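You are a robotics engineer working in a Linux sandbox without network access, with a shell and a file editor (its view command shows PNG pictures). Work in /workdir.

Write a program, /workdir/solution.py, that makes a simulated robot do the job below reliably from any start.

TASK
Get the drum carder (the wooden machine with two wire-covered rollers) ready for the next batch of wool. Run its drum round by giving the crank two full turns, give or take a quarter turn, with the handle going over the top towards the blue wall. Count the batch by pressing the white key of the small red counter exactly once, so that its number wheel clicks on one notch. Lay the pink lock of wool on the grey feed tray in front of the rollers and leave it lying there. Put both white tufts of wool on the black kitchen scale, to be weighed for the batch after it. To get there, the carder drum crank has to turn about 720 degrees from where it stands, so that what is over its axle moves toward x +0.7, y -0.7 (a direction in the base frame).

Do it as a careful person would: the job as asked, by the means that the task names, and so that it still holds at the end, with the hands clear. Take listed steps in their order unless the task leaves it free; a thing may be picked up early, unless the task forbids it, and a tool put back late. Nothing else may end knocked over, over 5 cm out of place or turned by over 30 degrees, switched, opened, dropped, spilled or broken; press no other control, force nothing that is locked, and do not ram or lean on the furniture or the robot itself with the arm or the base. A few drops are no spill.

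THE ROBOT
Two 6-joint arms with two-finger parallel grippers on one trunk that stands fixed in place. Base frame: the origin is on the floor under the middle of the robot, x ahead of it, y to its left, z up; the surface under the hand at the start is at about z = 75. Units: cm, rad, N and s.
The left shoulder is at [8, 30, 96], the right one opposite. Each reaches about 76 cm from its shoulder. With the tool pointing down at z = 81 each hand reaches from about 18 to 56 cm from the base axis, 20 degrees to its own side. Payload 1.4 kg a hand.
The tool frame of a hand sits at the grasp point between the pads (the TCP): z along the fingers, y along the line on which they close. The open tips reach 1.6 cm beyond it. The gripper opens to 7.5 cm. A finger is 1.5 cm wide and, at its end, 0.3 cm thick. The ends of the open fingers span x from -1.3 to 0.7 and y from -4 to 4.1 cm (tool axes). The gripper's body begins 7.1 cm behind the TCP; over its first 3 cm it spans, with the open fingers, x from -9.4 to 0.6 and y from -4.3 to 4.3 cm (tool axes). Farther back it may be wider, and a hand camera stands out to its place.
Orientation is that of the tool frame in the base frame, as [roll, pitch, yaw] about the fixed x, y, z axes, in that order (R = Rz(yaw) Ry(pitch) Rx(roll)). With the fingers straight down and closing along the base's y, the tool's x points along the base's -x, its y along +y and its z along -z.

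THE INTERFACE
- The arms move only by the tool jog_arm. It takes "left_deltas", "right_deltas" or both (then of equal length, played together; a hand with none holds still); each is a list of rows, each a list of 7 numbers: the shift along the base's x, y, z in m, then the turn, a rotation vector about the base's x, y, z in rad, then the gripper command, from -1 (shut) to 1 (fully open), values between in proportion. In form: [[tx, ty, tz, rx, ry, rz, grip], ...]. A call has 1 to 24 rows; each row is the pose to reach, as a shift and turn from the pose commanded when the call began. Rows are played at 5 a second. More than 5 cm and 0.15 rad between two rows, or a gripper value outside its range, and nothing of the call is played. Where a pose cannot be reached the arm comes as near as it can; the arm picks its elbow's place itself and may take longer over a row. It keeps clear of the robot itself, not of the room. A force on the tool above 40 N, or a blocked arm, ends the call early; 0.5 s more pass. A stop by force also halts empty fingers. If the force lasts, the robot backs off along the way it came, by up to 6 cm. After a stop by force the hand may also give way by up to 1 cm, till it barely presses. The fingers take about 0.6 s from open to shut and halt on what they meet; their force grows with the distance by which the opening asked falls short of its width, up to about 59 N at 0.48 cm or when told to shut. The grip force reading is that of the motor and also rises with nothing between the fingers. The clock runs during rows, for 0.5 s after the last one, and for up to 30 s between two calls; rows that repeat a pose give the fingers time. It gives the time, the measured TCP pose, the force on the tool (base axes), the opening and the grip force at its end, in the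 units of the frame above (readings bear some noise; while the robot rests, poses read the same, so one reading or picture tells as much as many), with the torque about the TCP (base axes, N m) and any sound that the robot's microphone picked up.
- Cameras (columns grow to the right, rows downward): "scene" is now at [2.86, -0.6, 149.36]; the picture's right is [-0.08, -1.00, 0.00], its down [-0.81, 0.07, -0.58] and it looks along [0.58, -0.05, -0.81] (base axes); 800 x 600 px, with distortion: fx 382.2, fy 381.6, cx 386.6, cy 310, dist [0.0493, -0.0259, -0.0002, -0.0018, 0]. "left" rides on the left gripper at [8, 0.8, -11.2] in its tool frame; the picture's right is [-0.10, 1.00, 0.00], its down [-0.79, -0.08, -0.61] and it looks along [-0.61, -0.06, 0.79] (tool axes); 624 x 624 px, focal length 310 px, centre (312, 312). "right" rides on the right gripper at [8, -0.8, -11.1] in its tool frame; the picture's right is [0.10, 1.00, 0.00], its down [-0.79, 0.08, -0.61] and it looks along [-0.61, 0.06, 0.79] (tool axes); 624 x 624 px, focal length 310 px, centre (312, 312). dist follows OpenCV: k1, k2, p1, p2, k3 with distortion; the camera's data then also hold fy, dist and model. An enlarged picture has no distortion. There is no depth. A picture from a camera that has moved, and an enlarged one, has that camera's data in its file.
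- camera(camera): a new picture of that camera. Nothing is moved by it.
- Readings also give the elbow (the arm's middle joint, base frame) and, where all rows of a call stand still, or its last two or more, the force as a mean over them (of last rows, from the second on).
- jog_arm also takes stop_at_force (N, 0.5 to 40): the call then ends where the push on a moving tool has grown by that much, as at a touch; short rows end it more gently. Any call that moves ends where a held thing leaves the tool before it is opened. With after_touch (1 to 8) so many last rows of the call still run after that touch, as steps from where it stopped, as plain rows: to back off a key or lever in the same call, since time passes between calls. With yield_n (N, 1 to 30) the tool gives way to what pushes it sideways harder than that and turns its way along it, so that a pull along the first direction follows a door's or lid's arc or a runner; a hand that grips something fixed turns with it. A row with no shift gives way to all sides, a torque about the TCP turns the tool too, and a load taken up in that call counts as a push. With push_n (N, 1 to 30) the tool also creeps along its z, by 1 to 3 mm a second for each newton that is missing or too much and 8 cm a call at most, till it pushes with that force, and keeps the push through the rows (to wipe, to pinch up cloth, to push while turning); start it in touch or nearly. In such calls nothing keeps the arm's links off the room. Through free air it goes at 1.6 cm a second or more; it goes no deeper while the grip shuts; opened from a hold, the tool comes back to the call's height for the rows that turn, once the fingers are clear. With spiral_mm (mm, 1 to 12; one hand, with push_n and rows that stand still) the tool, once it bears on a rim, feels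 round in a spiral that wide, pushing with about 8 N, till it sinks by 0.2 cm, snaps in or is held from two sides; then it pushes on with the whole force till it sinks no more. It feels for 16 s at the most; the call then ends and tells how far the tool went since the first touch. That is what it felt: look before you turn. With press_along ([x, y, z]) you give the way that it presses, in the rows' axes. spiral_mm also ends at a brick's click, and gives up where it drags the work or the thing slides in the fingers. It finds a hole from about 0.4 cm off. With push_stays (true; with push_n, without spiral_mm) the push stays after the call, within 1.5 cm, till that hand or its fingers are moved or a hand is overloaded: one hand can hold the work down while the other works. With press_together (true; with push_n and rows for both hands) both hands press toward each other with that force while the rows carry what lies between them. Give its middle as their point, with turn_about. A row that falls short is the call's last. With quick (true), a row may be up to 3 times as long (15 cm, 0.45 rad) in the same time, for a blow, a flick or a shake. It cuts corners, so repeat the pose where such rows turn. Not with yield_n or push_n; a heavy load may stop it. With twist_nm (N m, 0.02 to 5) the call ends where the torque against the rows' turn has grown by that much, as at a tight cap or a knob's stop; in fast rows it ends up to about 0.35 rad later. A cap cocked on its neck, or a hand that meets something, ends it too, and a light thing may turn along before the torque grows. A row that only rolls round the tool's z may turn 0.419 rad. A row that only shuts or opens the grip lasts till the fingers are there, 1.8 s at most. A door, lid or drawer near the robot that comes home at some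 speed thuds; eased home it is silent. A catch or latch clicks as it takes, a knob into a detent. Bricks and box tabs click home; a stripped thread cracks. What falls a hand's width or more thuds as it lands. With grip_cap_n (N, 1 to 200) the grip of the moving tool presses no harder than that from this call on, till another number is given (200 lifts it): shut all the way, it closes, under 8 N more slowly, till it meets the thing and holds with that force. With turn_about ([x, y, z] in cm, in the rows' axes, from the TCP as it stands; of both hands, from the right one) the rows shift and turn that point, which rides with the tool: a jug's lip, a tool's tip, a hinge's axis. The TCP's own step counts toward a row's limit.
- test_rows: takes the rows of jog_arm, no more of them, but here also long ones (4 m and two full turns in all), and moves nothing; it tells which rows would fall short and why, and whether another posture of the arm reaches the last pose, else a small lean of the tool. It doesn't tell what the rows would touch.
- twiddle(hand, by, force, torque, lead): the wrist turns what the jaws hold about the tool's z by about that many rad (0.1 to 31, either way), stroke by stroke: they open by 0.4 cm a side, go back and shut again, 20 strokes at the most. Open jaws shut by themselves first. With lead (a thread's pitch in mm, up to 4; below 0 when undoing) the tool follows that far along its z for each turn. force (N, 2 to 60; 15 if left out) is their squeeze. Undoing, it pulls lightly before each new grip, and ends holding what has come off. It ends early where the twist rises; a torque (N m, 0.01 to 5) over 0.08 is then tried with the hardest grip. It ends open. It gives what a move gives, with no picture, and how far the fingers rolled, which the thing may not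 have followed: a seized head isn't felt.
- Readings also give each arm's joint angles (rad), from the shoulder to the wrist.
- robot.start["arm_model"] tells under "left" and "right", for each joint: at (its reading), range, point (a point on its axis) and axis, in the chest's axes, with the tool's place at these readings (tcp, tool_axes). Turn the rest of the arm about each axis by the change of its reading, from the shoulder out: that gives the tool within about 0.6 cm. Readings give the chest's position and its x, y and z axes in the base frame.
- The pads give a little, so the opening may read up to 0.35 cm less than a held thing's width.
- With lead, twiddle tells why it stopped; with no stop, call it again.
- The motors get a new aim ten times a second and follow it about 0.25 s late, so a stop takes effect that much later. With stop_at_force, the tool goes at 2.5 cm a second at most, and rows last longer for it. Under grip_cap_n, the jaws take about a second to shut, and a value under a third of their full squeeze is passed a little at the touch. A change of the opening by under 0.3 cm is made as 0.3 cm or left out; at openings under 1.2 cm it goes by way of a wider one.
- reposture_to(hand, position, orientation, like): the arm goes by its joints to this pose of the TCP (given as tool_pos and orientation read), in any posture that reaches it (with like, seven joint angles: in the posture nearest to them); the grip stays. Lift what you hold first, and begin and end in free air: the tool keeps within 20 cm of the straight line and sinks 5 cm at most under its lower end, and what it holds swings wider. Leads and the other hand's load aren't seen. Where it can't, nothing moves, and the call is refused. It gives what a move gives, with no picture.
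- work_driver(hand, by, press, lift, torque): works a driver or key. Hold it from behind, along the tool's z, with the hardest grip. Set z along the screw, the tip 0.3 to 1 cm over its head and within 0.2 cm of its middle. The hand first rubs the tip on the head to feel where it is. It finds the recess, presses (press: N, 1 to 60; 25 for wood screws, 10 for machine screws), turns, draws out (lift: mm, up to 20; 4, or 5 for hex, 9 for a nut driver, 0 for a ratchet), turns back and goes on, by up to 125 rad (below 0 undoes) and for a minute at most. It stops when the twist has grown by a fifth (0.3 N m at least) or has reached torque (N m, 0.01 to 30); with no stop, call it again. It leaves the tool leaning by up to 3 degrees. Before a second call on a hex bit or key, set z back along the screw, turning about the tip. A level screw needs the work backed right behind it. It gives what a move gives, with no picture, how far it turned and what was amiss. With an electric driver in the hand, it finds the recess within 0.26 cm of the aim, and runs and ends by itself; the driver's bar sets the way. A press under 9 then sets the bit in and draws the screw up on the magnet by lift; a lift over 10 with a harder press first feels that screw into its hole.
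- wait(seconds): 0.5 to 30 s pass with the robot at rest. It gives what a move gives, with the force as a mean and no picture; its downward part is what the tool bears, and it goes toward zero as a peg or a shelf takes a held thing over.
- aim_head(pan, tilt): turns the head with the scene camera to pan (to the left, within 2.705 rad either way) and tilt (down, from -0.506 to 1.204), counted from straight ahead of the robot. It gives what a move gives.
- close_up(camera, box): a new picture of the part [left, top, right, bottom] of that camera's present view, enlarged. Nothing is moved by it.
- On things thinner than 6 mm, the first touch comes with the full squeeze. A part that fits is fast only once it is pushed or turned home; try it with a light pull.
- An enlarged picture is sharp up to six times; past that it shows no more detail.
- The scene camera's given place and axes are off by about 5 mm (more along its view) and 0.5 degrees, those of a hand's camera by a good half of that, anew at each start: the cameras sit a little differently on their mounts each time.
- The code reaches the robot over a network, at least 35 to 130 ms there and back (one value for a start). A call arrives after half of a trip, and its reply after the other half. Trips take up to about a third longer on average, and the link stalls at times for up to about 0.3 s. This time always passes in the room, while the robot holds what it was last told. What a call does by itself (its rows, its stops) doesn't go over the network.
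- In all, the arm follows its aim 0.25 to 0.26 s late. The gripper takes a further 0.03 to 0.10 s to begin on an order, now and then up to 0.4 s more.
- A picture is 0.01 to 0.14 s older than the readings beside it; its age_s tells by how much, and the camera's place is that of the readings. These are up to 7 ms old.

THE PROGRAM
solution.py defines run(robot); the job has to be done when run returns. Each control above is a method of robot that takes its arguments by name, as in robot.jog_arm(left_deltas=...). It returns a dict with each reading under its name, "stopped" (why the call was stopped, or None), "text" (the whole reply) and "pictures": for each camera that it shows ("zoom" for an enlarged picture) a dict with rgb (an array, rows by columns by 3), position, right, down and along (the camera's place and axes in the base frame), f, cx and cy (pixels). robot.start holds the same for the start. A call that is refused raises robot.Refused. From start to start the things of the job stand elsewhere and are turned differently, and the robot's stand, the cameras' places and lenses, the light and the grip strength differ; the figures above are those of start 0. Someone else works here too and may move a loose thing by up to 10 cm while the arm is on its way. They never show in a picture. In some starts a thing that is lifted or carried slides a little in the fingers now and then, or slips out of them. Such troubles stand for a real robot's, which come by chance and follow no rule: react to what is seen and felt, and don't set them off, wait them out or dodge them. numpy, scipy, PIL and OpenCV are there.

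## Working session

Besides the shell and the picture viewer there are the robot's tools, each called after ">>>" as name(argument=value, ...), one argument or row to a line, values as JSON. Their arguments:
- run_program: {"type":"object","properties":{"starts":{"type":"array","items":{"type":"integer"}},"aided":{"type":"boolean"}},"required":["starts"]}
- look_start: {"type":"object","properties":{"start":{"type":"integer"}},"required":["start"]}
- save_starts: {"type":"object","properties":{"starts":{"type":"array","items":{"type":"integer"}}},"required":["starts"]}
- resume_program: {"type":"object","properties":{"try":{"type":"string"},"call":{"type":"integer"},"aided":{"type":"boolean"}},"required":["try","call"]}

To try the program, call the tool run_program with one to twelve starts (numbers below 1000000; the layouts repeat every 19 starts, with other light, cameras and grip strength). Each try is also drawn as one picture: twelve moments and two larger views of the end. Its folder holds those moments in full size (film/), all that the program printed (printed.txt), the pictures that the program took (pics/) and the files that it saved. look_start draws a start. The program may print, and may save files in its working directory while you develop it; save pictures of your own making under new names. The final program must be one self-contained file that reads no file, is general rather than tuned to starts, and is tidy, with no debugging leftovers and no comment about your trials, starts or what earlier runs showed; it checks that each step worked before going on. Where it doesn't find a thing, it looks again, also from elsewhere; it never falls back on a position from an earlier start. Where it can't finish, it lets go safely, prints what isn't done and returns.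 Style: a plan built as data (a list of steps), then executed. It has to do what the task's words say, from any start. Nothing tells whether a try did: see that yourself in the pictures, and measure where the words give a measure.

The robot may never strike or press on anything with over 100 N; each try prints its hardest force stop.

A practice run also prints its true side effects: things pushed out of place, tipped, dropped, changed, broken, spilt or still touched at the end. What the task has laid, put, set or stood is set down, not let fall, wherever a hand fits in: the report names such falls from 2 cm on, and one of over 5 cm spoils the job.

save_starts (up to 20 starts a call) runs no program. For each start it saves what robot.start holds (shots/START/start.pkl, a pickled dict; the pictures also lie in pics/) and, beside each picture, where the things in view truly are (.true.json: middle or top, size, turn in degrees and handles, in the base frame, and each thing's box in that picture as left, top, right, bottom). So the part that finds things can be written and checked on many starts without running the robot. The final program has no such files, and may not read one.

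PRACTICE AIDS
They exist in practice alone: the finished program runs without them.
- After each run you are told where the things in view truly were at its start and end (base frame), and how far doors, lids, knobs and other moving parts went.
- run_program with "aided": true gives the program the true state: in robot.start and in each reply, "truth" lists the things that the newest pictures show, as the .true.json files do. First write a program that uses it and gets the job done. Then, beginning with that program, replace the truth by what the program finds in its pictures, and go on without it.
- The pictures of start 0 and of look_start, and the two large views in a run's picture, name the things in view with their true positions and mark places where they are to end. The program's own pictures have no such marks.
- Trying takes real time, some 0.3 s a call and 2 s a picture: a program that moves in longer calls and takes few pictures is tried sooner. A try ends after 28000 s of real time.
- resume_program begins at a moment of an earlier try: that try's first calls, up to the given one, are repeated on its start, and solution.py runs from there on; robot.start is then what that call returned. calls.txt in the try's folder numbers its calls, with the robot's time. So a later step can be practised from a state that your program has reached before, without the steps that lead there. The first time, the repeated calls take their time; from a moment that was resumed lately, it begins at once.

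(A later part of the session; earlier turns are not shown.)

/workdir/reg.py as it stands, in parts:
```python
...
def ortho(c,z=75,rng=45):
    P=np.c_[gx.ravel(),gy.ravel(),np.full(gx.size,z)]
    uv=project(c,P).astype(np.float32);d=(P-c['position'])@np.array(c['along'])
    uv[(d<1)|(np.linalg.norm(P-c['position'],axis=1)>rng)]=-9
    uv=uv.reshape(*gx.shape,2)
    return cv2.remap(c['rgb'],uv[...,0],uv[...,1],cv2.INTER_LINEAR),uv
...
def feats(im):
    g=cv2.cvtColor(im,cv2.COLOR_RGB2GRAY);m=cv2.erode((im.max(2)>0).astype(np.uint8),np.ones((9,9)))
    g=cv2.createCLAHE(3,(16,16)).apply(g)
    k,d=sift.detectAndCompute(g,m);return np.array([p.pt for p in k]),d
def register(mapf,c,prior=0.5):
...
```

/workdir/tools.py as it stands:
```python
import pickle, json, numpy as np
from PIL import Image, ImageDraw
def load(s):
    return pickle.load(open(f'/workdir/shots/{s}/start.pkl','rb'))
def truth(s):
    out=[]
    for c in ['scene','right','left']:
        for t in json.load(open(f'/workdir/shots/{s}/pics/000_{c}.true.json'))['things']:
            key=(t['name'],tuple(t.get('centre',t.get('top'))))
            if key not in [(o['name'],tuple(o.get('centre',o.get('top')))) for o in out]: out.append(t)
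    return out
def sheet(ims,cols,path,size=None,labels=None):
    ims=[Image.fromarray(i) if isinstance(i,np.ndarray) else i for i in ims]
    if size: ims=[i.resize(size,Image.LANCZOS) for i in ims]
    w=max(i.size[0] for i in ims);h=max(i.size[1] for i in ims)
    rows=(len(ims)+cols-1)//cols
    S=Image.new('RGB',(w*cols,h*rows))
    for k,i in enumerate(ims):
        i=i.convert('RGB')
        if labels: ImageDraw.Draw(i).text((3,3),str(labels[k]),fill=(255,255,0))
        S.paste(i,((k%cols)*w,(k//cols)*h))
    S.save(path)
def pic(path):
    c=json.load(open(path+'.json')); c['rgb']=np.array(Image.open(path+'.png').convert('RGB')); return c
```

>>> run_program(
  starts=[1,2,3,4,5,6,7,8,9,10,11,12],
  aided=true,
)

```text
start 1: the program ran to its end; ended at 29 s after 26 calls; force stops 0; side effects: none; picture: runs/016_start1/film.png
truly, at the start (base frame, cm): carder drum crank middle [79.5, -20.2, 85.8], turned to 0.0 degrees (shut 0.0, open 360.0); counter key middle [29.8, -15.4, 80.7], slid to -0.0 (shut 0.0, open 0.5); lock of wool middle [36.4, 10.3, 76.0], turned -135.0 degrees; feed tray of the carder top [63.8, -4.4, 78.0], turned -135.0 degrees; lock of wool middle [40.3, 6.4, 76.0], turned -135.0 degrees; kitchen scale pan top [45.1, -33.8, 76.8], turned -135.0 degrees; wisp of wool middle [38.7, -9.7, 76.1], turned 144.0 degrees; number wheel middle [31.1, -13.6, 77.7], turned to -0.0 degrees (shut 0.0, open 360.0); row counter middle [31.1, -14.1, 77.5], turned -135.0 degrees; kitchen scale tare button middle [33.9, -30.3, 76.9], slid to -0.0 (shut 0.0, open 0.2); sponge middle [29.0, -2.1, 76.6]; kitchen scale middle [43.8, -32.5, 75.9], turned -135.0 degrees; sanding block middle [48.8, 17.7, 76.5], turned -45.0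 degrees; index card middle [23.7, -42.1, 75.0], turned -135.0 degrees; wire drum brush middle [47.0, 3.2, 76.1], turned -135.0 degrees; ink pad middle [34.6, -51.6, 75.8], turned -135.0 degrees
truly, at the end (base frame, cm): carder drum crank middle [79.5, -20.2, 85.8], turned to 0.0 degrees (shut 0.0, open 360.0); counter key middle [29.8, -15.4, 80.7], slid to -0.0 (shut 0.0, open 0.5); lock of wool middle [36.4, 10.3, 76.0], turned -135.0 degrees; feed tray of the carder top [63.8, -4.4, 78.0], turned -135.0 degrees; lock of wool middle [40.3, 6.4, 76.0], turned -135.0 degrees; wisp of wool middle [38.7, -9.7, 76.1], turned 144.0 degrees; wire drum brush middle [47.0, 3.2, 76.1], turned -135.0 degrees; sanding block middle [48.8, 17.7, 76.5], turned -45.0 degrees; sponge middle [29.0, -2.1, 76.6]; number wheel middle [31.1, -13.6, 77.7], turned to -0.0 degrees (shut 0.0, open 360.0); row counter middle [31.1, -14.1, 77.5], turned -135.0 degrees; top notions cabinet drawer middle [43.7, -2.7, 53.7], slid to 0.0 (shut 0.0, open 31.5); carder feed roller middle [70.8, -12.5, 81.6], turned to 0.0 degrees (shut 0.0, open 360.0); kitchen scale tare button middle [33.9, -30.3, 76.9], slid to -0.0 (shut 0.0, open 0.2); second notions cabinet drawer middle [43.7, -2.7, 44.1], slid to 0.0 (shut 0.0, open 31.5); kitchen scale middle [43.8, -32.5, 75.9], turned -135.0 degrees
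truly, parts that move: carder drum crank turns from 0 (shut) to 360 (open) degrees: 0 at the start, 0 to 0 on the way, 0 at the end; counter key slides from 0 (shut) to 5 (open) mm: -0 at the start, -0 to -0 on the way, -0 at the end; number wheel turns from 0 (shut) to 360 (open) degrees: -0 at the start, -0 to -0 on the way, -0 at the end; kitchen scale tare button slides from 0 (shut) to 2 (open) mm: -0 at the start, -0 to -0 on the way, -0 at the end; mister trigger turns from 0 (shut) to 20 (open) degrees: -0 at the start, -0 to -0 on the way, -0 at the end; carder feed roller turns from 0 (shut) to 360 (open) degrees: 0 at the start, 0 to 0 on the way, 0 at the end; top notions cabinet drawer slides from 0 (shut) to 315 (open) mm: 0 at the start, 0 to 0 on the way, 0 at the end; second notions cabinet drawer slides from 0 (shut) to 315 (open) mm: 0 at the start, 0 to 0 on the way, 0 at the end

start 2: the program ran to its end; ended at 25 s after 26 calls; force stops 0; side effects: none; picture: runs/016_start2/film.png
truly, at the start (base frame, cm): carder drum crank middle [79.5, -20.2, 85.8], turned to 0.0 degrees (shut 0.0, open 360.0); counter key middle [29.8, -15.4, 80.7], slid to -0.0 (shut 0.0, open 0.5); lock of wool middle [36.4, 10.3, 76.0], turned -135.0 degrees; feed tray of the carder top [63.8, -4.4, 78.0], turned -135.0 degrees; lock of wool middle [40.3, 6.4, 76.0], turned -135.0 degrees; kitchen scale pan top [45.1, -33.8, 76.8], turned -135.0 degrees; wisp of wool middle [37.5, -7.8, 76.1], turned 27.0 degrees; kitchen scale tare button middle [33.9, -30.3, 76.9], slid to -0.0 (shut 0.0, open 0.2); index card middle [23.7, -42.1, 75.0], turned -135.0 degrees; kitchen scale middle [43.8, -32.5, 75.9], turned -135.0 degrees; row counter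 middle [31.1, -14.1, 77.5], turned -135.0 degrees; number wheel middle [31.1, -13.6, 77.7], turned to -0.0 degrees (shut 0.0, open 360.0); ink pad middle [34.6, -51.6, 75.8], turned -135.0 degrees; cone of yarn middle [21.6, -56.2, 80.9], turned -135.0 degrees; sanding block middle [48.8, 17.7, 76.5], turned -45.0 degrees; cone of yarn middle [51.5, -54.3, 128.9], turned -135.0 degrees
truly, at the end (base frame, cm): carder drum crank middle [79.5, -20.2, 85.8], turned to 0.0 degrees (shut 0.0, open 360.0); counter key middle [29.8, -15.4, 80.7], slid to -0.0 (shut 0.0, open 0.5); lock of wool middle [36.4, 10.3, 76.0], turned -135.0 degrees; feed tray of the carder top [63.8, -4.4, 78.0], turned -135.0 degrees; lock of wool middle [40.3, 6.4, 76.0], turned -135.0 degrees; wisp of wool middle [37.5, -7.8, 76.1], turned 27.0 degrees; wire drum brush middle [47.0, 3.2, 76.1], turned -135.0 degrees; sanding block middle [48.8, 17.7, 76.5], turned -45.0 degrees; sponge middle [29.0, -2.1, 76.6]; number wheel middle [31.1, -13.6, 77.7], turned to -0.0 degrees (shut 0.0, open 360.0); row counter middle [31.1, -14.1, 77.5], turned -135.0 degrees; top notions cabinet drawer middle [43.7, -2.7, 53.7], slid to 0.0 (shut 0.0, open 31.5); kitchen scale tare button middle [33.9, -30.3, 76.9], slid to -0.0 (shut 0.0, open 0.2); carder feed roller middle [70.8, -12.5, 81.6], turned to 0.0 degrees (shut 0.0, open 360.0); second notions cabinet drawer middle [43.7, -2.7, 44.1], slid to 0.0 (shut 0.0, open 31.5)
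truly, parts that move: carder drum crank turns from 0 (shut) to 360 (open) degrees: 0 at the start, 0 to 0 on the way, 0 at the end; counter key slides from 0 (shut) to 5 (open) mm: -0 at the start, -0 to -0 on the way, -0 at the end; kitchen scale tare button slides from 0 (shut) to 2 (open) mm: -0 at the start, -0 to -0 on the way, -0 at the end; number wheel turns from 0 (shut) to 360 (open) degrees: -0 at the start, -0 to -0 on the way, -0 at the end; winder crank turns from 0 (shut) to 360 (open) degrees: 0 at the start, 0 to 0 on the way, 0 at the end; mister trigger turns from 0 (shut) to 20 (open) degrees: -0 at the start, -0 to -0 on the way, -0 at the end; carder feed roller turns from 0 (shut) to 360 (open) degrees: 0 at the start, 0 to 0 on the way, 0 at the end; top notions cabinet drawer slides from 0 (shut) to 315 (open) mm: 0 at the start, 0 to 0 on the way, 0 at the end

start 3: the program ran to its end; ended at 26 s after 26 calls; force stops 0; side effects: none; picture: runs/016_start3/film.png
truly, at the start (base frame, cm): carder drum crank middle [79.5, -20.2, 85.8], turned to 0.0 degrees (shut 0.0, open 360.0); counter key middle [29.8, -15.4, 80.7], slid to -0.0 (shut 0.0, open 0.5); lock of wool middle [36.6, 11.0, 76.0], turned 35.0 degrees; feed tray of the carder top [63.8, -4.4, 78.0], turned -135.0 degrees; lock of wool middle [43.3, 7.8, 76.0], turned -137.0 degrees; kitchen scale pan top [45.1, -33.8, 76.8], turned -135.0 degrees; wisp of wool middle [39.3, -9.1, 76.1], turned 42.0 degrees; kitchen scale tare button middle [33.9, -30.3, 76.9], slid to -0.0 (shut 0.0, open 0.2); number wheel middle [31.1, -13.6, 77.7], turned to -0.0 degrees (shut 0.0, open 360.0); row counter middle [31.1, -14.1, 77.5], turned -135.0 degrees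; kitchen scale middle [43.8, -32.5, 75.9], turned -135.0 degrees; index card middle [23.7, -42.1, 75.0], turned -135.0 degrees; sanding block middle [48.8, 17.7, 76.5], turned -45.0 degrees; sponge middle [29.0, -2.1, 76.6]; ink pad middle [34.6, -51.6, 75.8], turned -135.0 degrees; cone of yarn middle [21.6, -56.2, 80.9], turned -135.0 degrees
truly, at the end (base frame, cm): carder drum crank middle [79.5, -20.2, 85.8], turned to 0.0 degrees (shut 0.0, open 360.0); counter key middle [29.8, -15.4, 80.7], slid to -0.0 (shut 0.0, open 0.5); lock of wool middle [36.6, 11.0, 76.0], turned 35.0 degrees; feed tray of the carder top [63.8, -4.4, 78.0], turned -135.0 degrees; lock of wool middle [43.3, 7.8, 76.0], turned -137.0 degrees; wisp of wool middle [39.3, -9.1, 76.1], turned 42.0 degrees; wire drum brush middle [47.0, 3.2, 76.1], turned -135.0 degrees; sanding block middle [48.8, 17.7, 76.5], turned -45.0 degrees; sponge middle [29.0, -2.1, 76.6]; number wheel middle [31.1, -13.6, 77.7], turned to -0.0 degrees (shut 0.0, open 360.0); row counter middle [31.1, -14.1, 77.5], turned -135.0 degrees; top notions cabinet drawer middle [43.7, -2.7, 53.7], slid to 0.0 (shut 0.0, open 31.5); carder feed roller middle [70.8, -12.5, 81.6], turned to 0.0 degrees (shut 0.0, open 360.0); kitchen scale tare button middle [33.9, -30.3, 76.9], slid to -0.0 (shut 0.0, open 0.2); second notions cabinet drawer middle [43.7, -2.7, 44.1], slid to 0.0 (shut 0.0, open 31.5); kitchen scale middle [43.8, -32.5, 75.9], turned -135.0 degrees
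truly, parts that move: carder drum crank turns from 0 (shut) to 360 (open) degrees: 0 at the start, 0 to 0 on the way, 0 at the end; counter key slides from 0 (shut) to 5 (open) mm: -0 at the start, -0 to -0 on the way, -0 at the end; kitchen scale tare button slides from 0 (shut) to 2 (open) mm: -0 at the start, -0 to -0 on the way, -0 at the end; number wheel turns from 0 (shut) to 360 (open) degrees: -0 at the start, -0 to -0 on the way, -0 at the end; mister trigger turns from 0 (shut) to 20 (open) degrees: -0 at the start, -0 to -0 on the way, -0 at the end; carder feed roller turns from 0 (shut) to 360 (open) degrees: 0 at the start, 0 to 0 on the way, 0 at the end; top notions cabinet drawer slides from 0 (shut) to 315 (open) mm: 0 at the start, 0 to 0 on the way, 0 at the end; second notions cabinet drawer slides from 0 (shut) to 315 (open) mm: 0 at the start, 0 to 0 on the way, 0 at the end

start 4: the program ran to its end; ended at 30 s after 26 calls; force stops 0; side effects: none; picture: runs/016_start4/film.png
truly, at the start (base frame, cm): carder drum crank middle [79.5, -20.2, 85.8], turned to 0.0 degrees (shut 0.0, open 360.0); counter key middle [29.8, -15.4, 80.7], slid to -0.0 (shut 0.0, open 0.5); lock of wool middle [36.4, 10.3, 76.0], turned -135.0 degrees; feed tray of the carder top [63.8, -4.4, 78.0], turned -135.0 degrees; lock of wool middle [40.5, 4.3, 76.0], turned 49.0 degrees; kitchen scale pan top [45.1, -33.8, 76.8], turned -135.0 degrees; wisp of wool middle [38.0, -9.1, 76.1], turned -47.0 degrees; number wheel middle [31.1, -13.6, 77.7], turned to -0.0 degrees (shut 0.0, open 360.0); row counter middle [31.1, -14.1, 77.5], turned -135.0 degrees; kitchen scale tare button middle [33.9, -30.3, 76.9], slid to -0.0 (shut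 0.0, open 0.2); sponge middle [29.0, -2.1, 76.6]; kitchen scale middle [43.8, -32.5, 75.9], turned -135.0 degrees; sanding block middle [48.8, 17.7, 76.5], turned -45.0 degrees; index card middle [23.7, -42.1, 75.0], turned -135.0 degrees; wire drum brush middle [47.0, 3.2, 76.1], turned -135.0 degrees; ink pad middle [34.6, -51.6, 75.8], turned -135.0 degrees
truly, at the end (base frame, cm): carder drum crank middle [79.5, -20.2, 85.8], turned to 2.8 degrees (shut 0.0, open 360.0); counter key middle [29.8, -15.4, 80.7], slid to -0.0 (shut 0.0, open 0.5); lock of wool middle [36.4, 10.3, 76.0], turned -135.0 degrees; feed tray of the carder top [63.8, -4.4, 78.0], turned -135.0 degrees; lock of wool middle [40.5, 4.3, 76.0], turned 49.0 degrees; wisp of wool middle [38.0, -9.1, 76.1], turned -47.0 degrees; wire drum brush middle [47.0, 3.2, 76.1], turned -135.0 degrees; sponge middle [29.0, -2.1, 76.6]; sanding block middle [48.8, 17.7, 76.5], turned -45.0 degrees; number wheel middle [31.1, -13.6, 77.7], turned to -0.0 degrees (shut 0.0, open 360.0); row counter middle [31.1, -14.1, 77.5], turned -135.0 degrees; top notions cabinet drawer middle [43.7, -2.7, 53.7], slid to 0.0 (shut 0.0, open 31.5); carder feed roller middle [70.8, -12.5, 81.6], turned to 0.6 degrees (shut 0.0, open 360.0); kitchen scale tare button middle [33.9, -30.3, 76.9], slid to -0.0 (shut 0.0, open 0.2); second notions cabinet drawer middle [43.7, -2.7, 44.1], slid to 0.0 (shut 0.0, open 31.5); kitchen scale middle [43.8, -32.5, 75.9], turned -135.0 degrees
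truly, parts that move: carder drum crank turns from 0 (shut) to 360 (open) degrees: 0 at the start, 0 to 2.9 on the way, 2.8 at the end; counter key slides from 0 (shut) to 5 (open) mm: -0 at the start, -0 to -0 on the way, -0 at the end; number wheel turns from 0 (shut) to 360 (open) degrees: -0 at the start, -0 to -0 on the way, -0 at the end; kitchen scale tare button slides from 0 (shut) to 2 (open) mm: -0 at the start, -0 to -0 on the way, -0 at the end; winder crank turns from 0 (shut) to 360 (open) degrees: 0 at the start, 0 to 0 on the way, 0 at the end; mister trigger turns from 0 (shut) to 20 (open) degrees: -0 at the start, -0 to -0 on the way, -0 at the end; carder feed roller turns from 0 (shut) to 360 (open) degrees: 0 at the start, 0 to 0.6 on the way, 0.6 at the end; top notions cabinet drawer slides from 0 (shut) to 315 (open) mm: 0 at the start, 0 to 0 on the way, 0 at the end

start 5: the program ran to its end; ended at 26 s after 26 calls; force stops 0; side effects: none; picture: runs/016_start5/film.png
truly, at the start (base frame, cm): carder drum crank middle [79.5, -20.2, 85.8], turned to 0.0 degrees (shut 0.0, open 360.0); counter key middle [29.8, -15.4, 80.7], slid to -0.0 (shut 0.0, open 0.5); lock of wool middle [35.1, 10.7, 76.0], turned -123.0 degrees; feed tray of the carder top [63.8, -4.4, 78.0], turned -135.0 degrees; lock of wool middle [40.3, 6.4, 76.0], turned -135.0 degrees; kitchen scale pan top [45.1, -33.8, 76.8], turned -135.0 degrees; wisp of wool middle [39.0, -9.7, 76.1], turned 84.0 degrees; number wheel middle [31.1, -13.6, 77.7], turned to -0.0 degrees (shut 0.0, open 360.0); row counter middle [31.1, -14.1, 77.5], turned -135.0 degrees; kitchen scale tare button middle [33.9, -30.3, 76.9], slid to -0.0 (shut 0.0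, open 0.2); sponge middle [29.0, -2.1, 76.6]; kitchen scale middle [43.8, -32.5, 75.9], turned -135.0 degrees; sanding block middle [48.8, 17.7, 76.5], turned -45.0 degrees; index card middle [23.7, -42.1, 75.0], turned -135.0 degrees; wire drum brush middle [47.0, 3.2, 76.1], turned -135.0 degrees; ink pad middle [34.6, -51.6, 75.8], turned -135.0 degrees
truly, at the end (base frame, cm): carder drum crank middle [79.5, -20.2, 85.8], turned to 0.0 degrees (shut 0.0, open 360.0); counter key middle [29.8, -15.4, 80.7], slid to -0.0 (shut 0.0, open 0.5); lock of wool middle [35.1, 10.7, 76.0], turned -123.0 degrees; feed tray of the carder top [63.8, -4.4, 78.0], turned -135.0 degrees; lock of wool middle [40.3, 6.4, 76.0], turned -135.0 degrees; wisp of wool middle [39.0, -9.7, 76.1], turned 84.0 degrees; wire drum brush middle [47.0, 3.2, 76.1], turned -135.0 degrees; sponge middle [29.0, -2.1, 76.6]; sanding block middle [48.8, 17.7, 76.5], turned -45.0 degrees; number wheel middle [31.1, -13.6, 77.7], turned to -0.0 degrees (shut 0.0, open 360.0); row counter middle [31.1, -14.1, 77.5], turned -135.0 degrees; top notions cabinet drawer middle [43.7, -2.7, 53.7], slid to 0.0 (shut 0.0, open 31.5); kitchen scale tare button middle [33.9, -30.3, 76.9], slid to -0.0 (shut 0.0, open 0.2); carder feed roller middle [70.8, -12.5, 81.6], turned to 0.0 degrees (shut 0.0, open 360.0); second notions cabinet drawer middle [43.7, -2.7, 44.1], slid to 0.0 (shut 0.0, open 31.5); kitchen scale middle [43.8, -32.5, 75.9], turned -135.0 degrees
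truly, parts that move: carder drum crank turns from 0 (shut) to 360 (open) degrees: 0 at the start, 0 to 0 on the way, 0 at the end; counter key slides from 0 (shut) to 5 (open) mm: -0 at the start, -0 to -0 on the way, -0 at the end; number wheel turns from 0 (shut) to 360 (open) degrees: -0 at the start, -0 to -0 on the way, -0 at the end; kitchen scale tare button slides from 0 (shut) to 2 (open) mm: -0 at the start, -0 to -0 on the way, -0 at the end; mister trigger turns from 0 (shut) to 20 (open) degrees: -0 at the start, -0 to -0 on the way, -0 at the end; carder feed roller turns from 0 (shut) to 360 (open) degrees: 0 at the start, 0 to 0 on the way, 0 at the end; top notions cabinet drawer slides from 0 (shut) to 315 (open) mm: 0 at the start, 0 to 0 on the way, 0 at the end; second notions cabinet drawer slides from 0 (shut) to 315 (open) mm: 0 at the start, 0 to 0 on the way, 0 at the end

start 6: the program ran to its end; ended at 26 s after 26 calls; force stops 0; side effects: none; picture: runs/016_start6/film.png
truly, at the start (base frame, cm): carder drum crank middle [79.5, -20.2, 85.8], turned to 0.0 degrees (shut 0.0, open 360.0); counter key middle [29.8, -15.4, 80.7], slid to -0.0 (shut 0.0, open 0.5); lock of wool middle [36.4, 10.3, 76.0], turned -135.0 degrees; feed tray of the carder top [63.8, -4.4, 78.0], turned -135.0 degrees; lock of wool middle [40.3, 6.4, 76.0], turned -135.0 degrees; kitchen scale pan top [45.1, -33.8, 76.8], turned -135.0 degrees; wisp of wool middle [39.5, -9.2, 76.1], turned -9.0 degrees; number wheel middle [31.1, -13.6, 77.7], turned to -0.0 degrees (shut 0.0, open 360.0); row counter middle [31.1, -14.1, 77.5], turned -135.0 degrees; kitchen scale tare button middle [33.9, -30.3, 76.9], slid to -0.0 (shut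 0.0, open 0.2); sponge middle [29.0, -2.1, 76.6]; kitchen scale middle [43.8, -32.5, 75.9], turned -135.0 degrees; sanding block middle [48.8, 17.7, 76.5], turned -45.0 degrees; index card middle [23.7, -42.1, 75.0], turned -135.0 degrees; wire drum brush middle [47.0, 3.2, 76.1], turned -135.0 degrees; ink pad middle [34.6, -51.6, 75.8], turned -135.0 degrees
truly, at the end (base frame, cm): carder drum crank middle [79.5, -20.2, 85.8], turned to 0.0 degrees (shut 0.0, open 360.0); counter key middle [29.8, -15.4, 80.7], slid to -0.0 (shut 0.0, open 0.5); lock of wool middle [36.4, 10.3, 76.0], turned -135.0 degrees; feed tray of the carder top [63.8, -4.4, 78.0], turned -135.0 degrees; lock of wool middle [40.3, 6.4, 76.0], turned -135.0 degrees; wisp of wool middle [39.5, -9.2, 76.1], turned -9.0 degrees; wire drum brush middle [47.0, 3.2, 76.1], turned -135.0 degrees; sanding block middle [48.8, 17.7, 76.5], turned -45.0 degrees; sponge middle [29.0, -2.1, 76.6]; number wheel middle [31.1, -13.6, 77.7], turned to -0.0 degrees (shut 0.0, open 360.0); row counter middle [31.1, -14.1, 77.5], turned -135.0 degrees; top notions cabinet drawer middle [43.7, -2.7, 53.7], slid to 0.0 (shut 0.0, open 31.5); carder feed roller middle [70.8, -12.5, 81.6], turned to 0.0 degrees (shut 0.0, open 360.0); kitchen scale tare button middle [33.9, -30.3, 76.9], slid to -0.0 (shut 0.0, open 0.2); second notions cabinet drawer middle [43.7, -2.7, 44.1], slid to 0.0 (shut 0.0, open 31.5)
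truly, parts that move: carder drum crank turns from 0 (shut) to 360 (open) degrees: 0 at the start, 0 to 0 on the way, 0 at the end; counter key slides from 0 (shut) to 5 (open) mm: -0 at the start, -0 to -0 on the way, -0 at the end; number wheel turns from 0 (shut) to 360 (open) degrees: -0 at the start, -0 to -0 on the way, -0 at the end; kitchen scale tare button slides from 0 (shut) to 2 (open) mm: -0 at the start, -0 to -0 on the way, -0 at the end; mister trigger turns from 0 (shut) to 20 (open) degrees: -0 at the start, -0 to -0 on the way, -0 at the end; carder feed roller turns from 0 (shut) to 360 (open) degrees: 0 at the start, 0 to 0 on the way, 0 at the end; top notions cabinet drawer slides from 0 (shut) to 315 (open) mm: 0 at the start, 0 to 0 on the way, 0 at the end; second notions cabinet drawer slides from 0 (shut) to 315 (open) mm: 0 at the start, 0 to 0 on the way, 0 at the end

start 7: the program ran to its end; ended at 28 s after 26 calls; force stops 0; side effects: none; picture: runs/016_start7/film.png
truly, at the start (base frame, cm): carder drum crank middle [79.5, -27.3, 85.8], turned to 0.0 degrees (shut 0.0, open 360.0); counter key middle [29.8, -22.5, 80.7], slid to -0.0 (shut 0.0, open 0.5); lock of wool middle [37.5, 4.9, 76.0], turned -150.0 degrees; feed tray of the carder top [63.8, -11.5, 78.0], turned -135.0 degrees; lock of wool middle [40.3, -0.7, 76.0], turned -135.0 degrees; kitchen scale pan top [45.1, -40.9, 76.8], turned -135.0 degrees; wisp of wool middle [39.6, -14.7, 76.1], turned 116.0 degrees; number wheel middle [31.1, -20.6, 77.7], turned to -0.0 degrees (shut 0.0, open 360.0); row counter middle [31.1, -21.2, 77.5], turned -135.0 degrees; kitchen scale tare button middle [33.9, -37.4, 76.9], slid to -0.0 (shut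 0.0, open 0.2); sponge middle [29.0, -9.2, 76.6]; kitchen scale middle [43.8, -39.6, 75.9], turned -135.0 degrees; index card middle [23.7, -49.1, 75.0], turned -135.0 degrees; sanding block middle [48.8, 10.6, 76.5], turned -45.0 degrees; wire drum brush middle [47.0, -3.9, 76.1], turned -135.0 degrees; ink pad middle [34.6, -58.7, 75.8], turned -135.0 degrees
truly, at the end (base frame, cm): carder drum crank middle [79.5, -27.3, 85.8], turned to 0.0 degrees (shut 0.0, open 360.0); counter key middle [29.8, -22.5, 80.7], slid to -0.0 (shut 0.0, open 0.5); lock of wool middle [37.5, 4.9, 76.0], turned -150.0 degrees; feed tray of the carder top [63.8, -11.5, 78.0], turned -135.0 degrees; lock of wool middle [40.3, -0.7, 76.0], turned -135.0 degrees; wisp of wool middle [39.6, -14.7, 76.1], turned 116.0 degrees; sanding block middle [48.8, 10.6, 76.5], turned -45.0 degrees; wire drum brush middle [47.0, -3.9, 76.1], turned -135.0 degrees; sponge middle [29.0, -9.2, 76.6]; number wheel middle [31.1, -20.6, 77.7], turned to -0.0 degrees (shut 0.0, open 360.0); row counter middle [31.1, -21.2, 77.5], turned -135.0 degrees; top notions cabinet drawer middle [43.7, -9.7, 53.7], slid to 0.0 (shut 0.0, open 31.5); carder feed roller middle [70.8, -19.5, 81.6], turned to 0.0 degrees (shut 0.0, open 360.0); kitchen scale tare button middle [33.9, -37.4, 76.9], slid to -0.0 (shut 0.0, open 0.2); second notions cabinet drawer middle [43.7, -9.7, 44.1], slid to 0.0 (shut 0.0, open 31.5)
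truly, parts that move: carder drum crank turns from 0 (shut) to 360 (open) degrees: 0 at the start, 0 to 0 on the way, 0 at the end; counter key slides from 0 (shut) to 5 (open) mm: -0 at the start, -0 to -0 on the way, -0 at the end; number wheel turns from 0 (shut) to 360 (open) degrees: -0 at the start, -0 to -0 on the way, -0 at the end; kitchen scale tare button slides from 0 (shut) to 2 (open) mm: -0 at the start, -0 to -0 on the way, -0 at the end; carder feed roller turns from 0 (shut) to 360 (open) degrees: 0 at the start, 0 to 0 on the way, 0 at the end; mister trigger turns from 0 (shut) to 20 (open) degrees: -0 at the start, -0 to -0 on the way, -0 at the end; top notions cabinet drawer slides from 0 (shut) to 315 (open) mm: 0 at the start, 0 to 0 on the way, 0 at the end; second notions cabinet drawer slides from 0 (shut) to 315 (open) mm: 0 at the start, 0 to 0 on the way, 0 at the end

start 8: the program ran to its end; ended at 26 s after 26 calls; force stops 0; side effects: none; picture: runs/016_start8/film.png
truly, at the start (base frame, cm): carder drum crank middle [79.5, -20.2, 85.8], turned to 0.0 degrees (shut 0.0, open 360.0); counter key middle [29.8, -15.4, 80.7], slid to -0.0 (shut 0.0, open 0.5); lock of wool middle [36.4, 10.3, 76.0], turned -135.0 degrees; feed tray of the carder top [63.8, -4.4, 78.0], turned -135.0 degrees; lock of wool middle [41.3, 6.4, 76.0], turned 29.0 degrees; kitchen scale pan top [45.1, -33.8, 76.8], turned -135.0 degrees; wisp of wool middle [38.8, -8.8, 76.1], turned 26.0 degrees; number wheel middle [31.1, -13.6, 77.7], turned to -0.0 degrees (shut 0.0, open 360.0); row counter middle [31.1, -14.1, 77.5], turned -135.0 degrees; kitchen scale tare button middle [33.9, -30.3, 76.9], slid to -0.0 (shut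 0.0, open 0.2); sponge middle [29.0, -2.1, 76.6]; sanding block middle [48.8, 17.7, 76.5], turned -45.0 degrees; kitchen scale middle [43.8, -32.5, 75.9], turned -135.0 degrees; index card middle [23.7, -42.1, 75.0], turned -135.0 degrees; wire drum brush middle [47.0, 3.2, 76.1], turned -135.0 degrees; ink pad middle [34.6, -51.6, 75.8], turned -135.0 degrees
truly, at the end (base frame, cm): carder drum crank middle [79.5, -20.2, 85.8], turned to 0.0 degrees (shut 0.0, open 360.0); counter key middle [29.8, -15.4, 80.7], slid to -0.0 (shut 0.0, open 0.5); lock of wool middle [36.4, 10.3, 76.0], turned -135.0 degrees; feed tray of the carder top [63.8, -4.4, 78.0], turned -135.0 degrees; lock of wool middle [41.3, 6.4, 76.0], turned 29.0 degrees; wisp of wool middle [38.8, -8.8, 76.1], turned 26.0 degrees; wire drum brush middle [47.0, 3.2, 76.1], turned -135.0 degrees; sponge middle [29.0, -2.1, 76.6]; sanding block middle [48.8, 17.7, 76.5], turned -45.0 degrees; number wheel middle [31.1, -13.6, 77.7], turned to -0.0 degrees (shut 0.0, open 360.0); row counter middle [31.1, -14.1, 77.5], turned -135.0 degrees; top notions cabinet drawer middle [43.7, -2.7, 53.7], slid to 0.0 (shut 0.0, open 31.5); carder feed roller middle [70.8, -12.5, 81.6], turned to 0.0 degrees (shut 0.0, open 360.0); kitchen scale tare button middle [33.9, -30.3, 76.9], slid to -0.0 (shut 0.0, open 0.2); second notions cabinet drawer middle [43.7, -2.7, 44.1], slid to 0.0 (shut 0.0, open 31.5); kitchen scale middle [43.8, -32.5, 75.9], turned -135.0 degrees
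truly, parts that move: carder drum crank turns from 0 (shut) to 360 (open) degrees: 0 at the start, 0 to 0 on the way, 0 at the end; counter key slides from 0 (shut) to 5 (open) mm: -0 at the start, -0 to -0 on the way, -0 at the end; number wheel turns from 0 (shut) to 360 (open) degrees: -0 at the start, -0 to -0 on the way, -0 at the end; kitchen scale tare button slides from 0 (shut) to 2 (open) mm: -0 at the start, -0 to -0 on the way, -0 at the end; mister trigger turns from 0 (shut) to 20 (open) degrees: -0 at the start, -0 to -0 on the way, -0 at the end; carder feed roller turns from 0 (shut) to 360 (open) degrees: 0 at the start, 0 to 0 on the way, 0 at the end; top notions cabinet drawer slides from 0 (shut) to 315 (open) mm: 0 at the start, 0 to 0 on the way, 0 at the end; second notions cabinet drawer slides from 0 (shut) to 315 (open) mm: 0 at the start, 0 to 0 on the way, 0 at the end

start 9: the program ran to its end; ended at 28 s after 26 calls; force stops 0; side effects: none; picture: runs/016_start9/film.png
truly, at the start (base frame, cm): carder drum crank middle [79.5, -20.2, 85.8], turned to 0.0 degrees (shut 0.0, open 360.0); counter key middle [29.8, -15.4, 80.7], slid to -0.0 (shut 0.0, open 0.5); lock of wool middle [36.4, 10.3, 76.0], turned -135.0 degrees; feed tray of the carder top [63.8, -4.4, 78.0], turned -135.0 degrees; lock of wool middle [42.5, 8.1, 76.0], turned 28.0 degrees; kitchen scale pan top [45.1, -33.8, 76.8], turned -135.0 degrees; wisp of wool middle [40.2, -11.0, 76.1], turned 69.0 degrees; kitchen scale tare button middle [33.9, -30.3, 76.9], slid to -0.0 (shut 0.0, open 0.2); number wheel middle [31.1, -13.6, 77.7], turned to -0.0 degrees (shut 0.0, open 360.0); row counter middle [31.1, -14.1, 77.5], turned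 -135.0 degrees; kitchen scale middle [43.8, -32.5, 75.9], turned -135.0 degrees; index card middle [23.7, -42.1, 75.0], turned -135.0 degrees; sanding block middle [48.8, 17.7, 76.5], turned -45.0 degrees; sponge middle [29.0, -2.1, 76.6]; ink pad middle [34.6, -51.6, 75.8], turned -135.0 degrees; cone of yarn middle [21.6, -56.2, 80.9], turned -135.0 degrees
truly, at the end (base frame, cm): carder drum crank middle [79.5, -20.2, 85.8], turned to 0.0 degrees (shut 0.0, open 360.0); counter key middle [29.8, -15.4, 80.7], slid to -0.0 (shut 0.0, open 0.5); lock of wool middle [36.4, 10.3, 76.0], turned -135.0 degrees; feed tray of the carder top [63.8, -4.4, 78.0], turned -135.0 degrees; lock of wool middle [42.5, 8.1, 76.0], turned 28.0 degrees; wisp of wool middle [40.2, -11.0, 76.1], turned 69.0 degrees; wire drum brush middle [47.0, 3.2, 76.1], turned -135.0 degrees; sponge middle [29.0, -2.1, 76.6]; sanding block middle [48.8, 17.7, 76.5], turned -45.0 degrees; number wheel middle [31.1, -13.6, 77.7], turned to -0.0 degrees (shut 0.0, open 360.0); row counter middle [31.1, -14.1, 77.5], turned -135.0 degrees; top notions cabinet drawer middle [43.7, -2.7, 53.7], slid to 0.0 (shut 0.0, open 31.5); carder feed roller middle [70.8, -12.5, 81.6], turned to 0.0 degrees (shut 0.0, open 360.0); kitchen scale tare button middle [33.9, -30.3, 76.9], slid to -0.0 (shut 0.0, open 0.2); second notions cabinet drawer middle [43.7, -2.7, 44.1], slid to 0.0 (shut 0.0, open 31.5); kitchen scale middle [43.8, -32.5, 75.9], turned -135.0 degrees
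truly, parts that move: carder drum crank turns from 0 (shut) to 360 (open) degrees: 0 at the start, 0 to 0 on the way, 0 at the end; counter key slides from 0 (shut) to 5 (open) mm: -0 at the start, -0 to -0 on the way, -0 at the end; kitchen scale tare button slides from 0 (shut) to 2 (open) mm: -0 at the start, -0 to -0 on the way, -0 at the end; number wheel turns from 0 (shut) to 360 (open) degrees: -0 at the start, -0 to -0 on the way, -0 at the end; winder crank turns from 0 (shut) to 360 (open) degrees: 0 at the start, 0 to 0 on the way, 0 at the end; mister trigger turns from 0 (shut) to 20 (open) degrees: -0 at the start, -0 to -0 on the way, -0 at the end; carder feed roller turns from 0 (shut) to 360 (open) degrees: 0 at the start, 0 to 0 on the way, 0 at the end; top notions cabinet drawer slides from 0 (shut) to 315 (open) mm: 0 at the start, 0 to 0 on the way, 0 at the end

start 10: the program ran to its end; ended at 29 s after 26 calls; force stops 0; side effects: none; picture: runs/016_start10/film.png
truly, at the start (base frame, cm): carder drum crank middle [79.5, -20.2, 85.8], turned to 0.0 degrees (shut 0.0, open 360.0); counter key middle [29.8, -15.4, 80.7], slid to -0.0 (shut 0.0, open 0.5); lock of wool middle [36.4, 10.3, 76.0], turned -135.0 degrees; feed tray of the carder top [63.8, -4.4, 78.0], turned -135.0 degrees; lock of wool middle [39.4, 5.3, 76.0], turned -122.0 degrees; kitchen scale pan top [45.1, -33.8, 76.8], turned -135.0 degrees; wisp of wool middle [40.1, -11.7, 76.1], turned -71.0 degrees; kitchen scale tare button middle [33.9, -30.3, 76.9], slid to -0.0 (shut 0.0, open 0.2); number wheel middle [31.1, -13.6, 77.7], turned to -0.0 degrees (shut 0.0, open 360.0); row counter middle [31.1, -14.1, 77.5], turned -135.0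 degrees; kitchen scale middle [43.8, -32.5, 75.9], turned -135.0 degrees; index card middle [23.7, -42.1, 75.0], turned -135.0 degrees; sanding block middle [48.8, 17.7, 76.5], turned -45.0 degrees; ink pad middle [34.6, -51.6, 75.8], turned -135.0 degrees; sponge middle [29.0, -2.1, 76.6]; cone of yarn middle [21.6, -56.2, 80.9], turned -135.0 degrees
truly, at the end (base frame, cm): carder drum crank middle [79.5, -20.2, 85.8], turned to 0.0 degrees (shut 0.0, open 360.0); counter key middle [29.8, -15.4, 80.7], slid to -0.0 (shut 0.0, open 0.5); lock of wool middle [36.4, 10.3, 76.0], turned -135.0 degrees; feed tray of the carder top [63.8, -4.4, 78.0], turned -135.0 degrees; lock of wool middle [39.4, 5.3, 76.0], turned -122.0 degrees; wisp of wool middle [40.1, -11.7, 76.1], turned -71.0 degrees; wire drum brush middle [47.0, 3.2, 76.1], turned -135.0 degrees; sponge middle [29.0, -2.1, 76.6]; sanding block middle [48.8, 17.7, 76.5], turned -45.0 degrees; number wheel middle [31.1, -13.6, 77.7], turned to -0.0 degrees (shut 0.0, open 360.0); row counter middle [31.1, -14.1, 77.5], turned -135.0 degrees; top notions cabinet drawer middle [43.7, -2.7, 53.7], slid to 0.0 (shut 0.0, open 31.5); carder feed roller middle [70.8, -12.5, 81.6], turned to 0.0 degrees (shut 0.0, open 360.0); kitchen scale tare button middle [33.9, -30.3, 76.9], slid to -0.0 (shut 0.0, open 0.2); second notions cabinet drawer middle [43.7, -2.7, 44.1], slid to 0.0 (shut 0.0, open 31.5); kitchen scale middle [43.8, -32.5, 75.9], turned -135.0 degrees
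truly, parts that move: carder drum crank turns from 0 (shut) to 360 (open) degrees: 0 at the start, 0 to 0 on the way, 0 at the end; counter key slides from 0 (shut) to 5 (open) mm: -0 at the start, -0 to -0 on the way, -0 at the end; kitchen scale tare button slides from 0 (shut) to 2 (open) mm: -0 at the start, -0 to -0 on the way, -0 at the end; number wheel turns from 0 (shut) to 360 (open) degrees: -0 at the start, -0 to -0 on the way, -0 at the end; winder crank turns from 0 (shut) to 360 (open) degrees: 0 at the start, 0 to 0 on the way, 0 at the end; mister trigger turns from 0 (shut) to 20 (open) degrees: -0 at the start, -0 to -0 on the way, -0 at the end; carder feed roller turns from 0 (shut) to 360 (open) degrees: 0 at the start, 0 to 0 on the way, 0 at the end; top notions cabinet drawer slides from 0 (shut) to 315 (open) mm: 0 at the start, 0 to 0 on the way, 0 at the end

start 11: the program ran to its end; ended at 25 s after 26 calls; force stops 0; side effects: none; picture: runs/016_start11/film.png
truly, at the start (base frame, cm): carder drum crank middle [79.5, -20.2, 85.8], turned to 0.0 degrees (shut 0.0, open 360.0); counter key middle [29.8, -15.4, 80.7], slid to -0.0 (shut 0.0, open 0.5); lock of wool middle [36.4, 10.3, 76.0], turned -135.0 degrees; feed tray of the carder top [63.8, -4.4, 78.0], turned -135.0 degrees; lock of wool middle [42.9, 6.7, 76.0], turned -137.0 degrees; kitchen scale pan top [45.1, -33.8, 76.8], turned -135.0 degrees; wisp of wool middle [37.3, -7.7, 76.1], turned 50.0 degrees; kitchen scale tare button middle [33.9, -30.3, 76.9], slid to -0.0 (shut 0.0, open 0.2); number wheel middle [31.1, -13.6, 77.7], turned to -0.0 degrees (shut 0.0, open 360.0); row counter middle [31.1, -14.1, 77.5], turned -135.0 degrees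; index card middle [23.7, -42.1, 75.0], turned -135.0 degrees; kitchen scale middle [43.8, -32.5, 75.9], turned -135.0 degrees; sanding block middle [48.8, 17.7, 76.5], turned -45.0 degrees; ink pad middle [34.6, -51.6, 75.8], turned -135.0 degrees; cone of yarn middle [21.6, -56.2, 80.9], turned -135.0 degrees; sponge middle [29.0, -2.1, 76.6]
truly, at the end (base frame, cm): carder drum crank middle [79.5, -20.2, 85.8], turned to 0.0 degrees (shut 0.0, open 360.0); counter key middle [29.8, -15.4, 80.7], slid to -0.0 (shut 0.0, open 0.5); lock of wool middle [36.4, 10.3, 76.0], turned -135.0 degrees; feed tray of the carder top [63.8, -4.4, 78.0], turned -135.0 degrees; lock of wool middle [42.9, 6.7, 76.0], turned -137.0 degrees; wisp of wool middle [37.3, -7.7, 76.1], turned 50.0 degrees; wire drum brush middle [47.0, 3.2, 76.1], turned -135.0 degrees; sponge middle [29.0, -2.1, 76.6]; sanding block middle [48.8, 17.7, 76.5], turned -45.0 degrees; number wheel middle [31.1, -13.6, 77.7], turned to -0.0 degrees (shut 0.0, open 360.0); row counter middle [31.1, -14.1, 77.5], turned -135.0 degrees; top notions cabinet drawer middle [43.7, -2.7, 53.7], slid to 0.0 (shut 0.0, open 31.5); carder feed roller middle [70.8, -12.5, 81.6], turned to 0.0 degrees (shut 0.0, open 360.0); kitchen scale tare button middle [33.9, -30.3, 76.9], slid to -0.0 (shut 0.0, open 0.2); second notions cabinet drawer middle [43.7, -2.7, 44.1], slid to 0.0 (shut 0.0, open 31.5); kitchen scale middle [43.8, -32.5, 75.9], turned -135.0 degrees
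truly, parts that move: carder drum crank turns from 0 (shut) to 360 (open) degrees: 0 at the start, 0 to 0 on the way, 0 at the end; counter key slides from 0 (shut) to 5 (open) mm: -0 at the start, -0 to -0 on the way, -0 at the end; kitchen scale tare button slides from 0 (shut) to 2 (open) mm: -0 at the start, -0 to -0 on the way, -0 at the end; number wheel turns from 0 (shut) to 360 (open) degrees: -0 at the start, -0 to -0 on the way, -0 at the end; mister trigger turns from 0 (shut) to 20 (open) degrees: -0 at the start, -0 to -0 on the way, -0 at the end; carder feed roller turns from 0 (shut) to 360 (open) degrees: 0 at the start, 0 to 0 on the way, 0 at the end; top notions cabinet drawer slides from 0 (shut) to 315 (open) mm: 0 at the start, 0 to 0 on the way, 0 at the end; second notions cabinet drawer slides from 0 (shut) to 315 (open) mm: 0 at the start, 0 to 0 on the way, 0 at the end

start 12: the program ran to its end; ended at 28 s after 26 calls; force stops 0; side effects: none; picture: runs/016_start12/film.png
truly, at the start (base frame, cm): carder drum crank middle [75.9, -30.8, 85.8], turned to 0.0 degrees (shut 0.0, open 360.0); counter key middle [26.3, -26.0, 80.7], slid to -0.0 (shut 0.0, open 0.5); lock of wool middle [32.7, -1.6, 76.0], turned -140.0 degrees; feed tray of the carder top [60.2, -15.0, 78.0], turned -135.0 degrees; lock of wool middle [39.2, -2.8, 76.0], turned 41.0 degrees; kitchen scale pan top [41.6, -44.4, 76.8], turned -135.0 degrees; wisp of wool middle [38.3, -20.0, 76.1], turned 138.0 degrees; number wheel middle [27.6, -24.2, 77.7], turned to -0.0 degrees (shut 0.0, open 360.0); row counter middle [27.6, -24.7, 77.5], turned -135.0 degrees; kitchen scale tare button middle [30.3, -40.9, 76.9], slid to -0.0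 (shut 0.0, open 0.2); sponge middle [25.5, -12.7, 76.6]; kitchen scale middle [40.3, -43.1, 75.9], turned -135.0 degrees; wire drum brush middle [43.5, -7.4, 76.1], turned -135.0 degrees; index card middle [20.2, -52.7, 75.0], turned -135.0 degrees; sanding block middle [45.3, 7.1, 76.5], turned -45.0 degrees; ink pad middle [31.1, -62.2, 75.8], turned -135.0 degrees
truly, at the end (base frame, cm): carder drum crank middle [75.9, -30.8, 85.8], turned to 0.0 degrees (shut 0.0, open 360.0); counter key middle [26.3, -26.0, 80.7], slid to -0.0 (shut 0.0, open 0.5); lock of wool middle [32.7, -1.6, 76.0], turned -140.0 degrees; feed tray of the carder top [60.2, -15.0, 78.0], turned -135.0 degrees; lock of wool middle [39.2, -2.8, 76.0], turned 41.0 degrees; wisp of wool middle [38.3, -20.0, 76.1], turned 138.0 degrees; wire drum brush middle [43.5, -7.4, 76.1], turned -135.0 degrees; sponge middle [25.5, -12.7, 76.6]; sanding block middle [45.3, 7.1, 76.5], turned -45.0 degrees; number wheel middle [27.6, -24.2, 77.7], turned to -0.0 degrees (shut 0.0, open 360.0); row counter middle [27.6, -24.7, 77.5], turned -135.0 degrees; top notions cabinet drawer middle [40.1, -13.3, 53.7], slid to 0.0 (shut 0.0, open 31.5); kitchen scale tare button middle [30.3, -40.9, 76.9], slid to -0.0 (shut 0.0, open 0.2); carder feed roller middle [67.2, -23.1, 81.6], turned to 0.0 degrees (shut 0.0, open 360.0); second notions cabinet drawer middle [40.1, -13.3, 44.1], slid to 0.0 (shut 0.0, open 31.5); kitchen scale middle [40.3, -43.1, 75.9], turned -135.0 degrees
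truly, parts that move: carder drum crank turns from 0 (shut) to 360 (open) degrees: 0 at the start, 0 to 0 on the way, 0 at the end; counter key slides from 0 (shut) to 5 (open) mm: -0 at the start, -0 to -0 on the way, -0 at the end; number wheel turns from 0 (shut) to 360 (open) degrees: -0 at the start, -0 to -0 on the way, -0 at the end; kitchen scale tare button slides from 0 (shut) to 2 (open) mm: -0 at the start, -0 to -0 on the way, -0 at the end; carder feed roller turns from 0 (shut) to 360 (open) degrees: 0 at the start, 0 to 0 on the way, 0 at the end; mister trigger turns from 0 (shut) to 20 (open) degrees: -0 at the start, -0 to -0 on the way, -0 at the end; top notions cabinet drawer slides from 0 (shut) to 315 (open) mm: 0 at the start, 0 to 0 on the way, 0 at the end; second notions cabinet drawer slides from 0 (shut) to 315 (open) mm: 0 at the start, 0 to 0 on the way, 0 at the end
```

```bash
cd /workdir; cat > d1.py <<'EOF'
from reg import *
for s in range(1,13):
    G=pickle.load(open(f'runs/016_start{s}/log.pkl','rb'))
    M=ortho(G[0]['pic'],rng=200)[0]
    for g in G[1:5]:
        im,_=ortho(g['pic'],rng=200);m=cv2.erode((im.max(2)>0).astype(np.uint8),np.ones((5,5)))>0;M[m]=im[m]
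    mf=feats(M);out=[]
    for g in G[5:]:
        if g['tag']=='wool' and g is not G[-1]: continue
        try:
            x,n,e=register(mf,g['pic']);c=g['pic'];p=np.array(g['read']['right_tool_pos']);R=rpy(g['read']['right_orientation'])
            dt=x[3:]+(rv(x[:3])-np.eye(3))@(p-c['position'])
            out.append('%s %d %s %s'%(g['tag'],n,np.degrees(R.T@x[:3]).round().astype(int),dt.round(1)))
        except Exception as ex: out.append(g['tag']+' fail')
    print(s,G[1]['pic']['rgb'].shape[:2],int(G[1]['pic']['f']),' | '.join(out))
EOF
python d1.py; python -c "
from tools import *
L=[pickle.load(open(f'runs/016_start{s}/log.pkl','rb')) for s in range(1,13)]
sheet([G[0]['pic']['rgb'][130:520,150:620] for G in L],4,'tmp/a.png',None,range(1,13))
sheet([G[6]['pic']['rgb'][60:460,112:512] for G in L],6,'tmp/b.png',(300,300),range(1,13))
"
```

```text
1 (602, 800) 1160 c14 413 [2 1 2] [-0.7  0.1  0.6] | c5 138 [1 1 2] [-0.6  0.1  0.6] | key 850 [ 2 -2  2] [0.1 0.3 0.3] | wool 345 [ 2 -2  1] [-0.2  0.5  0.3]
2 (602, 800) 1168 c14 348 [ 4 -2  3] [-1.8 -0.   1.9] | c5 111 [ 3 -2  2] [-1.6 -0.1  2. ] | key 885 [-1 -4  2] [-1.   0.8  0.2] | wool 309 [-1 -4  2] [-1.7  1.1  0.7]
3 (602, 800) 1163 c14 480 [-4 -1 -2] [-0.1 -0.3 -1.8] | c5 265 [-4 -1 -2] [-0.2 -0.2 -1.8] | key 610 [-1  2 -1] [-0.6 -1.   0.2] | wool 192 [ 0  3 -2] [-0.3 -2.  -0.7]
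4 (602, 800) 1158 c14 445 [-6  2 -7] [ 0.3  0.8 -2.9] | c5 271 [-6  2 -6] [ 0.3  0.8 -2.8] | key 754 [ 2  6 -5] [-0.3 -0.9  0.3] | wool 274 [ 2  7 -6] [ 0.5 -2.3 -1.6]
5 (602, 800) 1166 c14 399 [-2  0 -1] [-0.1 -0.1 -1.3] | c5 171 [-3  0  0] [-0.2 -0.2 -1.4] | key 565 [0 2 0] [-0.6 -0.6 -0.1] | wool 145 [-1  2  0] [-0.3 -1.2 -0.5]
6 (602, 800) 1164 c14 336 [ 2  0 -1] [-1.   0.6  0.7] | c5 125 [ 2  0 -1] [-1.   0.5  0.7] | key 597 [ 1 -2 -2] [-0.3  0.5 -0.4] | wool 291 [ 0 -2 -2] [-0.6  0.6  0. ]
7 (602, 800) 1163 c14 372 [2 1 1] [-0.5  0.7  0.8] | c5 128 [2 1 1] [-0.3  1.   0.8] | key 868 [ 3 -2  0] [ 0.4  0.3 -0.1] | wool 336 [ 2 -2  0] [0.2 0.6 0.3]
8 (602, 800) 1168 c14 281 [0 0 3] [-1.1  0.5 -0.5] | c5 91 [0 0 3] [-1.2  0.6 -0.5] | key 595 [1 0 3] [-0.7  0.2 -0.3] | wool 164 [1 0 3] [-1.   0.1 -0.3]
9 (602, 800) 1160 c14 437 [-3  2 -2] [ 1.1  0.2 -1. ] | c5 147 [-3  2 -2] [ 1.1  0.3 -1.1] | key 845 [ 3  2 -2] [ 0.7 -0.9  0.2] | wool 344 [ 3  3 -3] [ 0.9 -1.2 -0.8]
10 (602, 800) 1164 c14 366 [0 1 5] [-0.4 -0.8 -0.2] | c5 145 [-1  1  5] [-0.3 -0.9 -0.3] | key 707 [1 1 5] [-0.6 -0.5  0.8] | wool 289 [2 1 4] [-0.1 -1.  -0.1]
11 (602, 800) 1163 c14 306 [-1 -1 -1] [ 0.5  2.  -0.6] | c5 132 [-1 -2  0] [ 0.4  2.  -0.7] | key 719 [-1  0 -1] [ 0.4  1.  -0.1] | wool 299 [-1  1 -2] [ 0.1  1.  -0.2]
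12 (602, 800) 1170 c14 239 [-1  0  3] [-0.2  0.5 -0.8] | c5 45 [-1 -1  3] [-0.3  0.1 -0.9] | key 658 [-1  1  3] [-1.1  0.3 -0.7] | wool 292 [0 1 2] [-0.7 -0.  -0.9]
```

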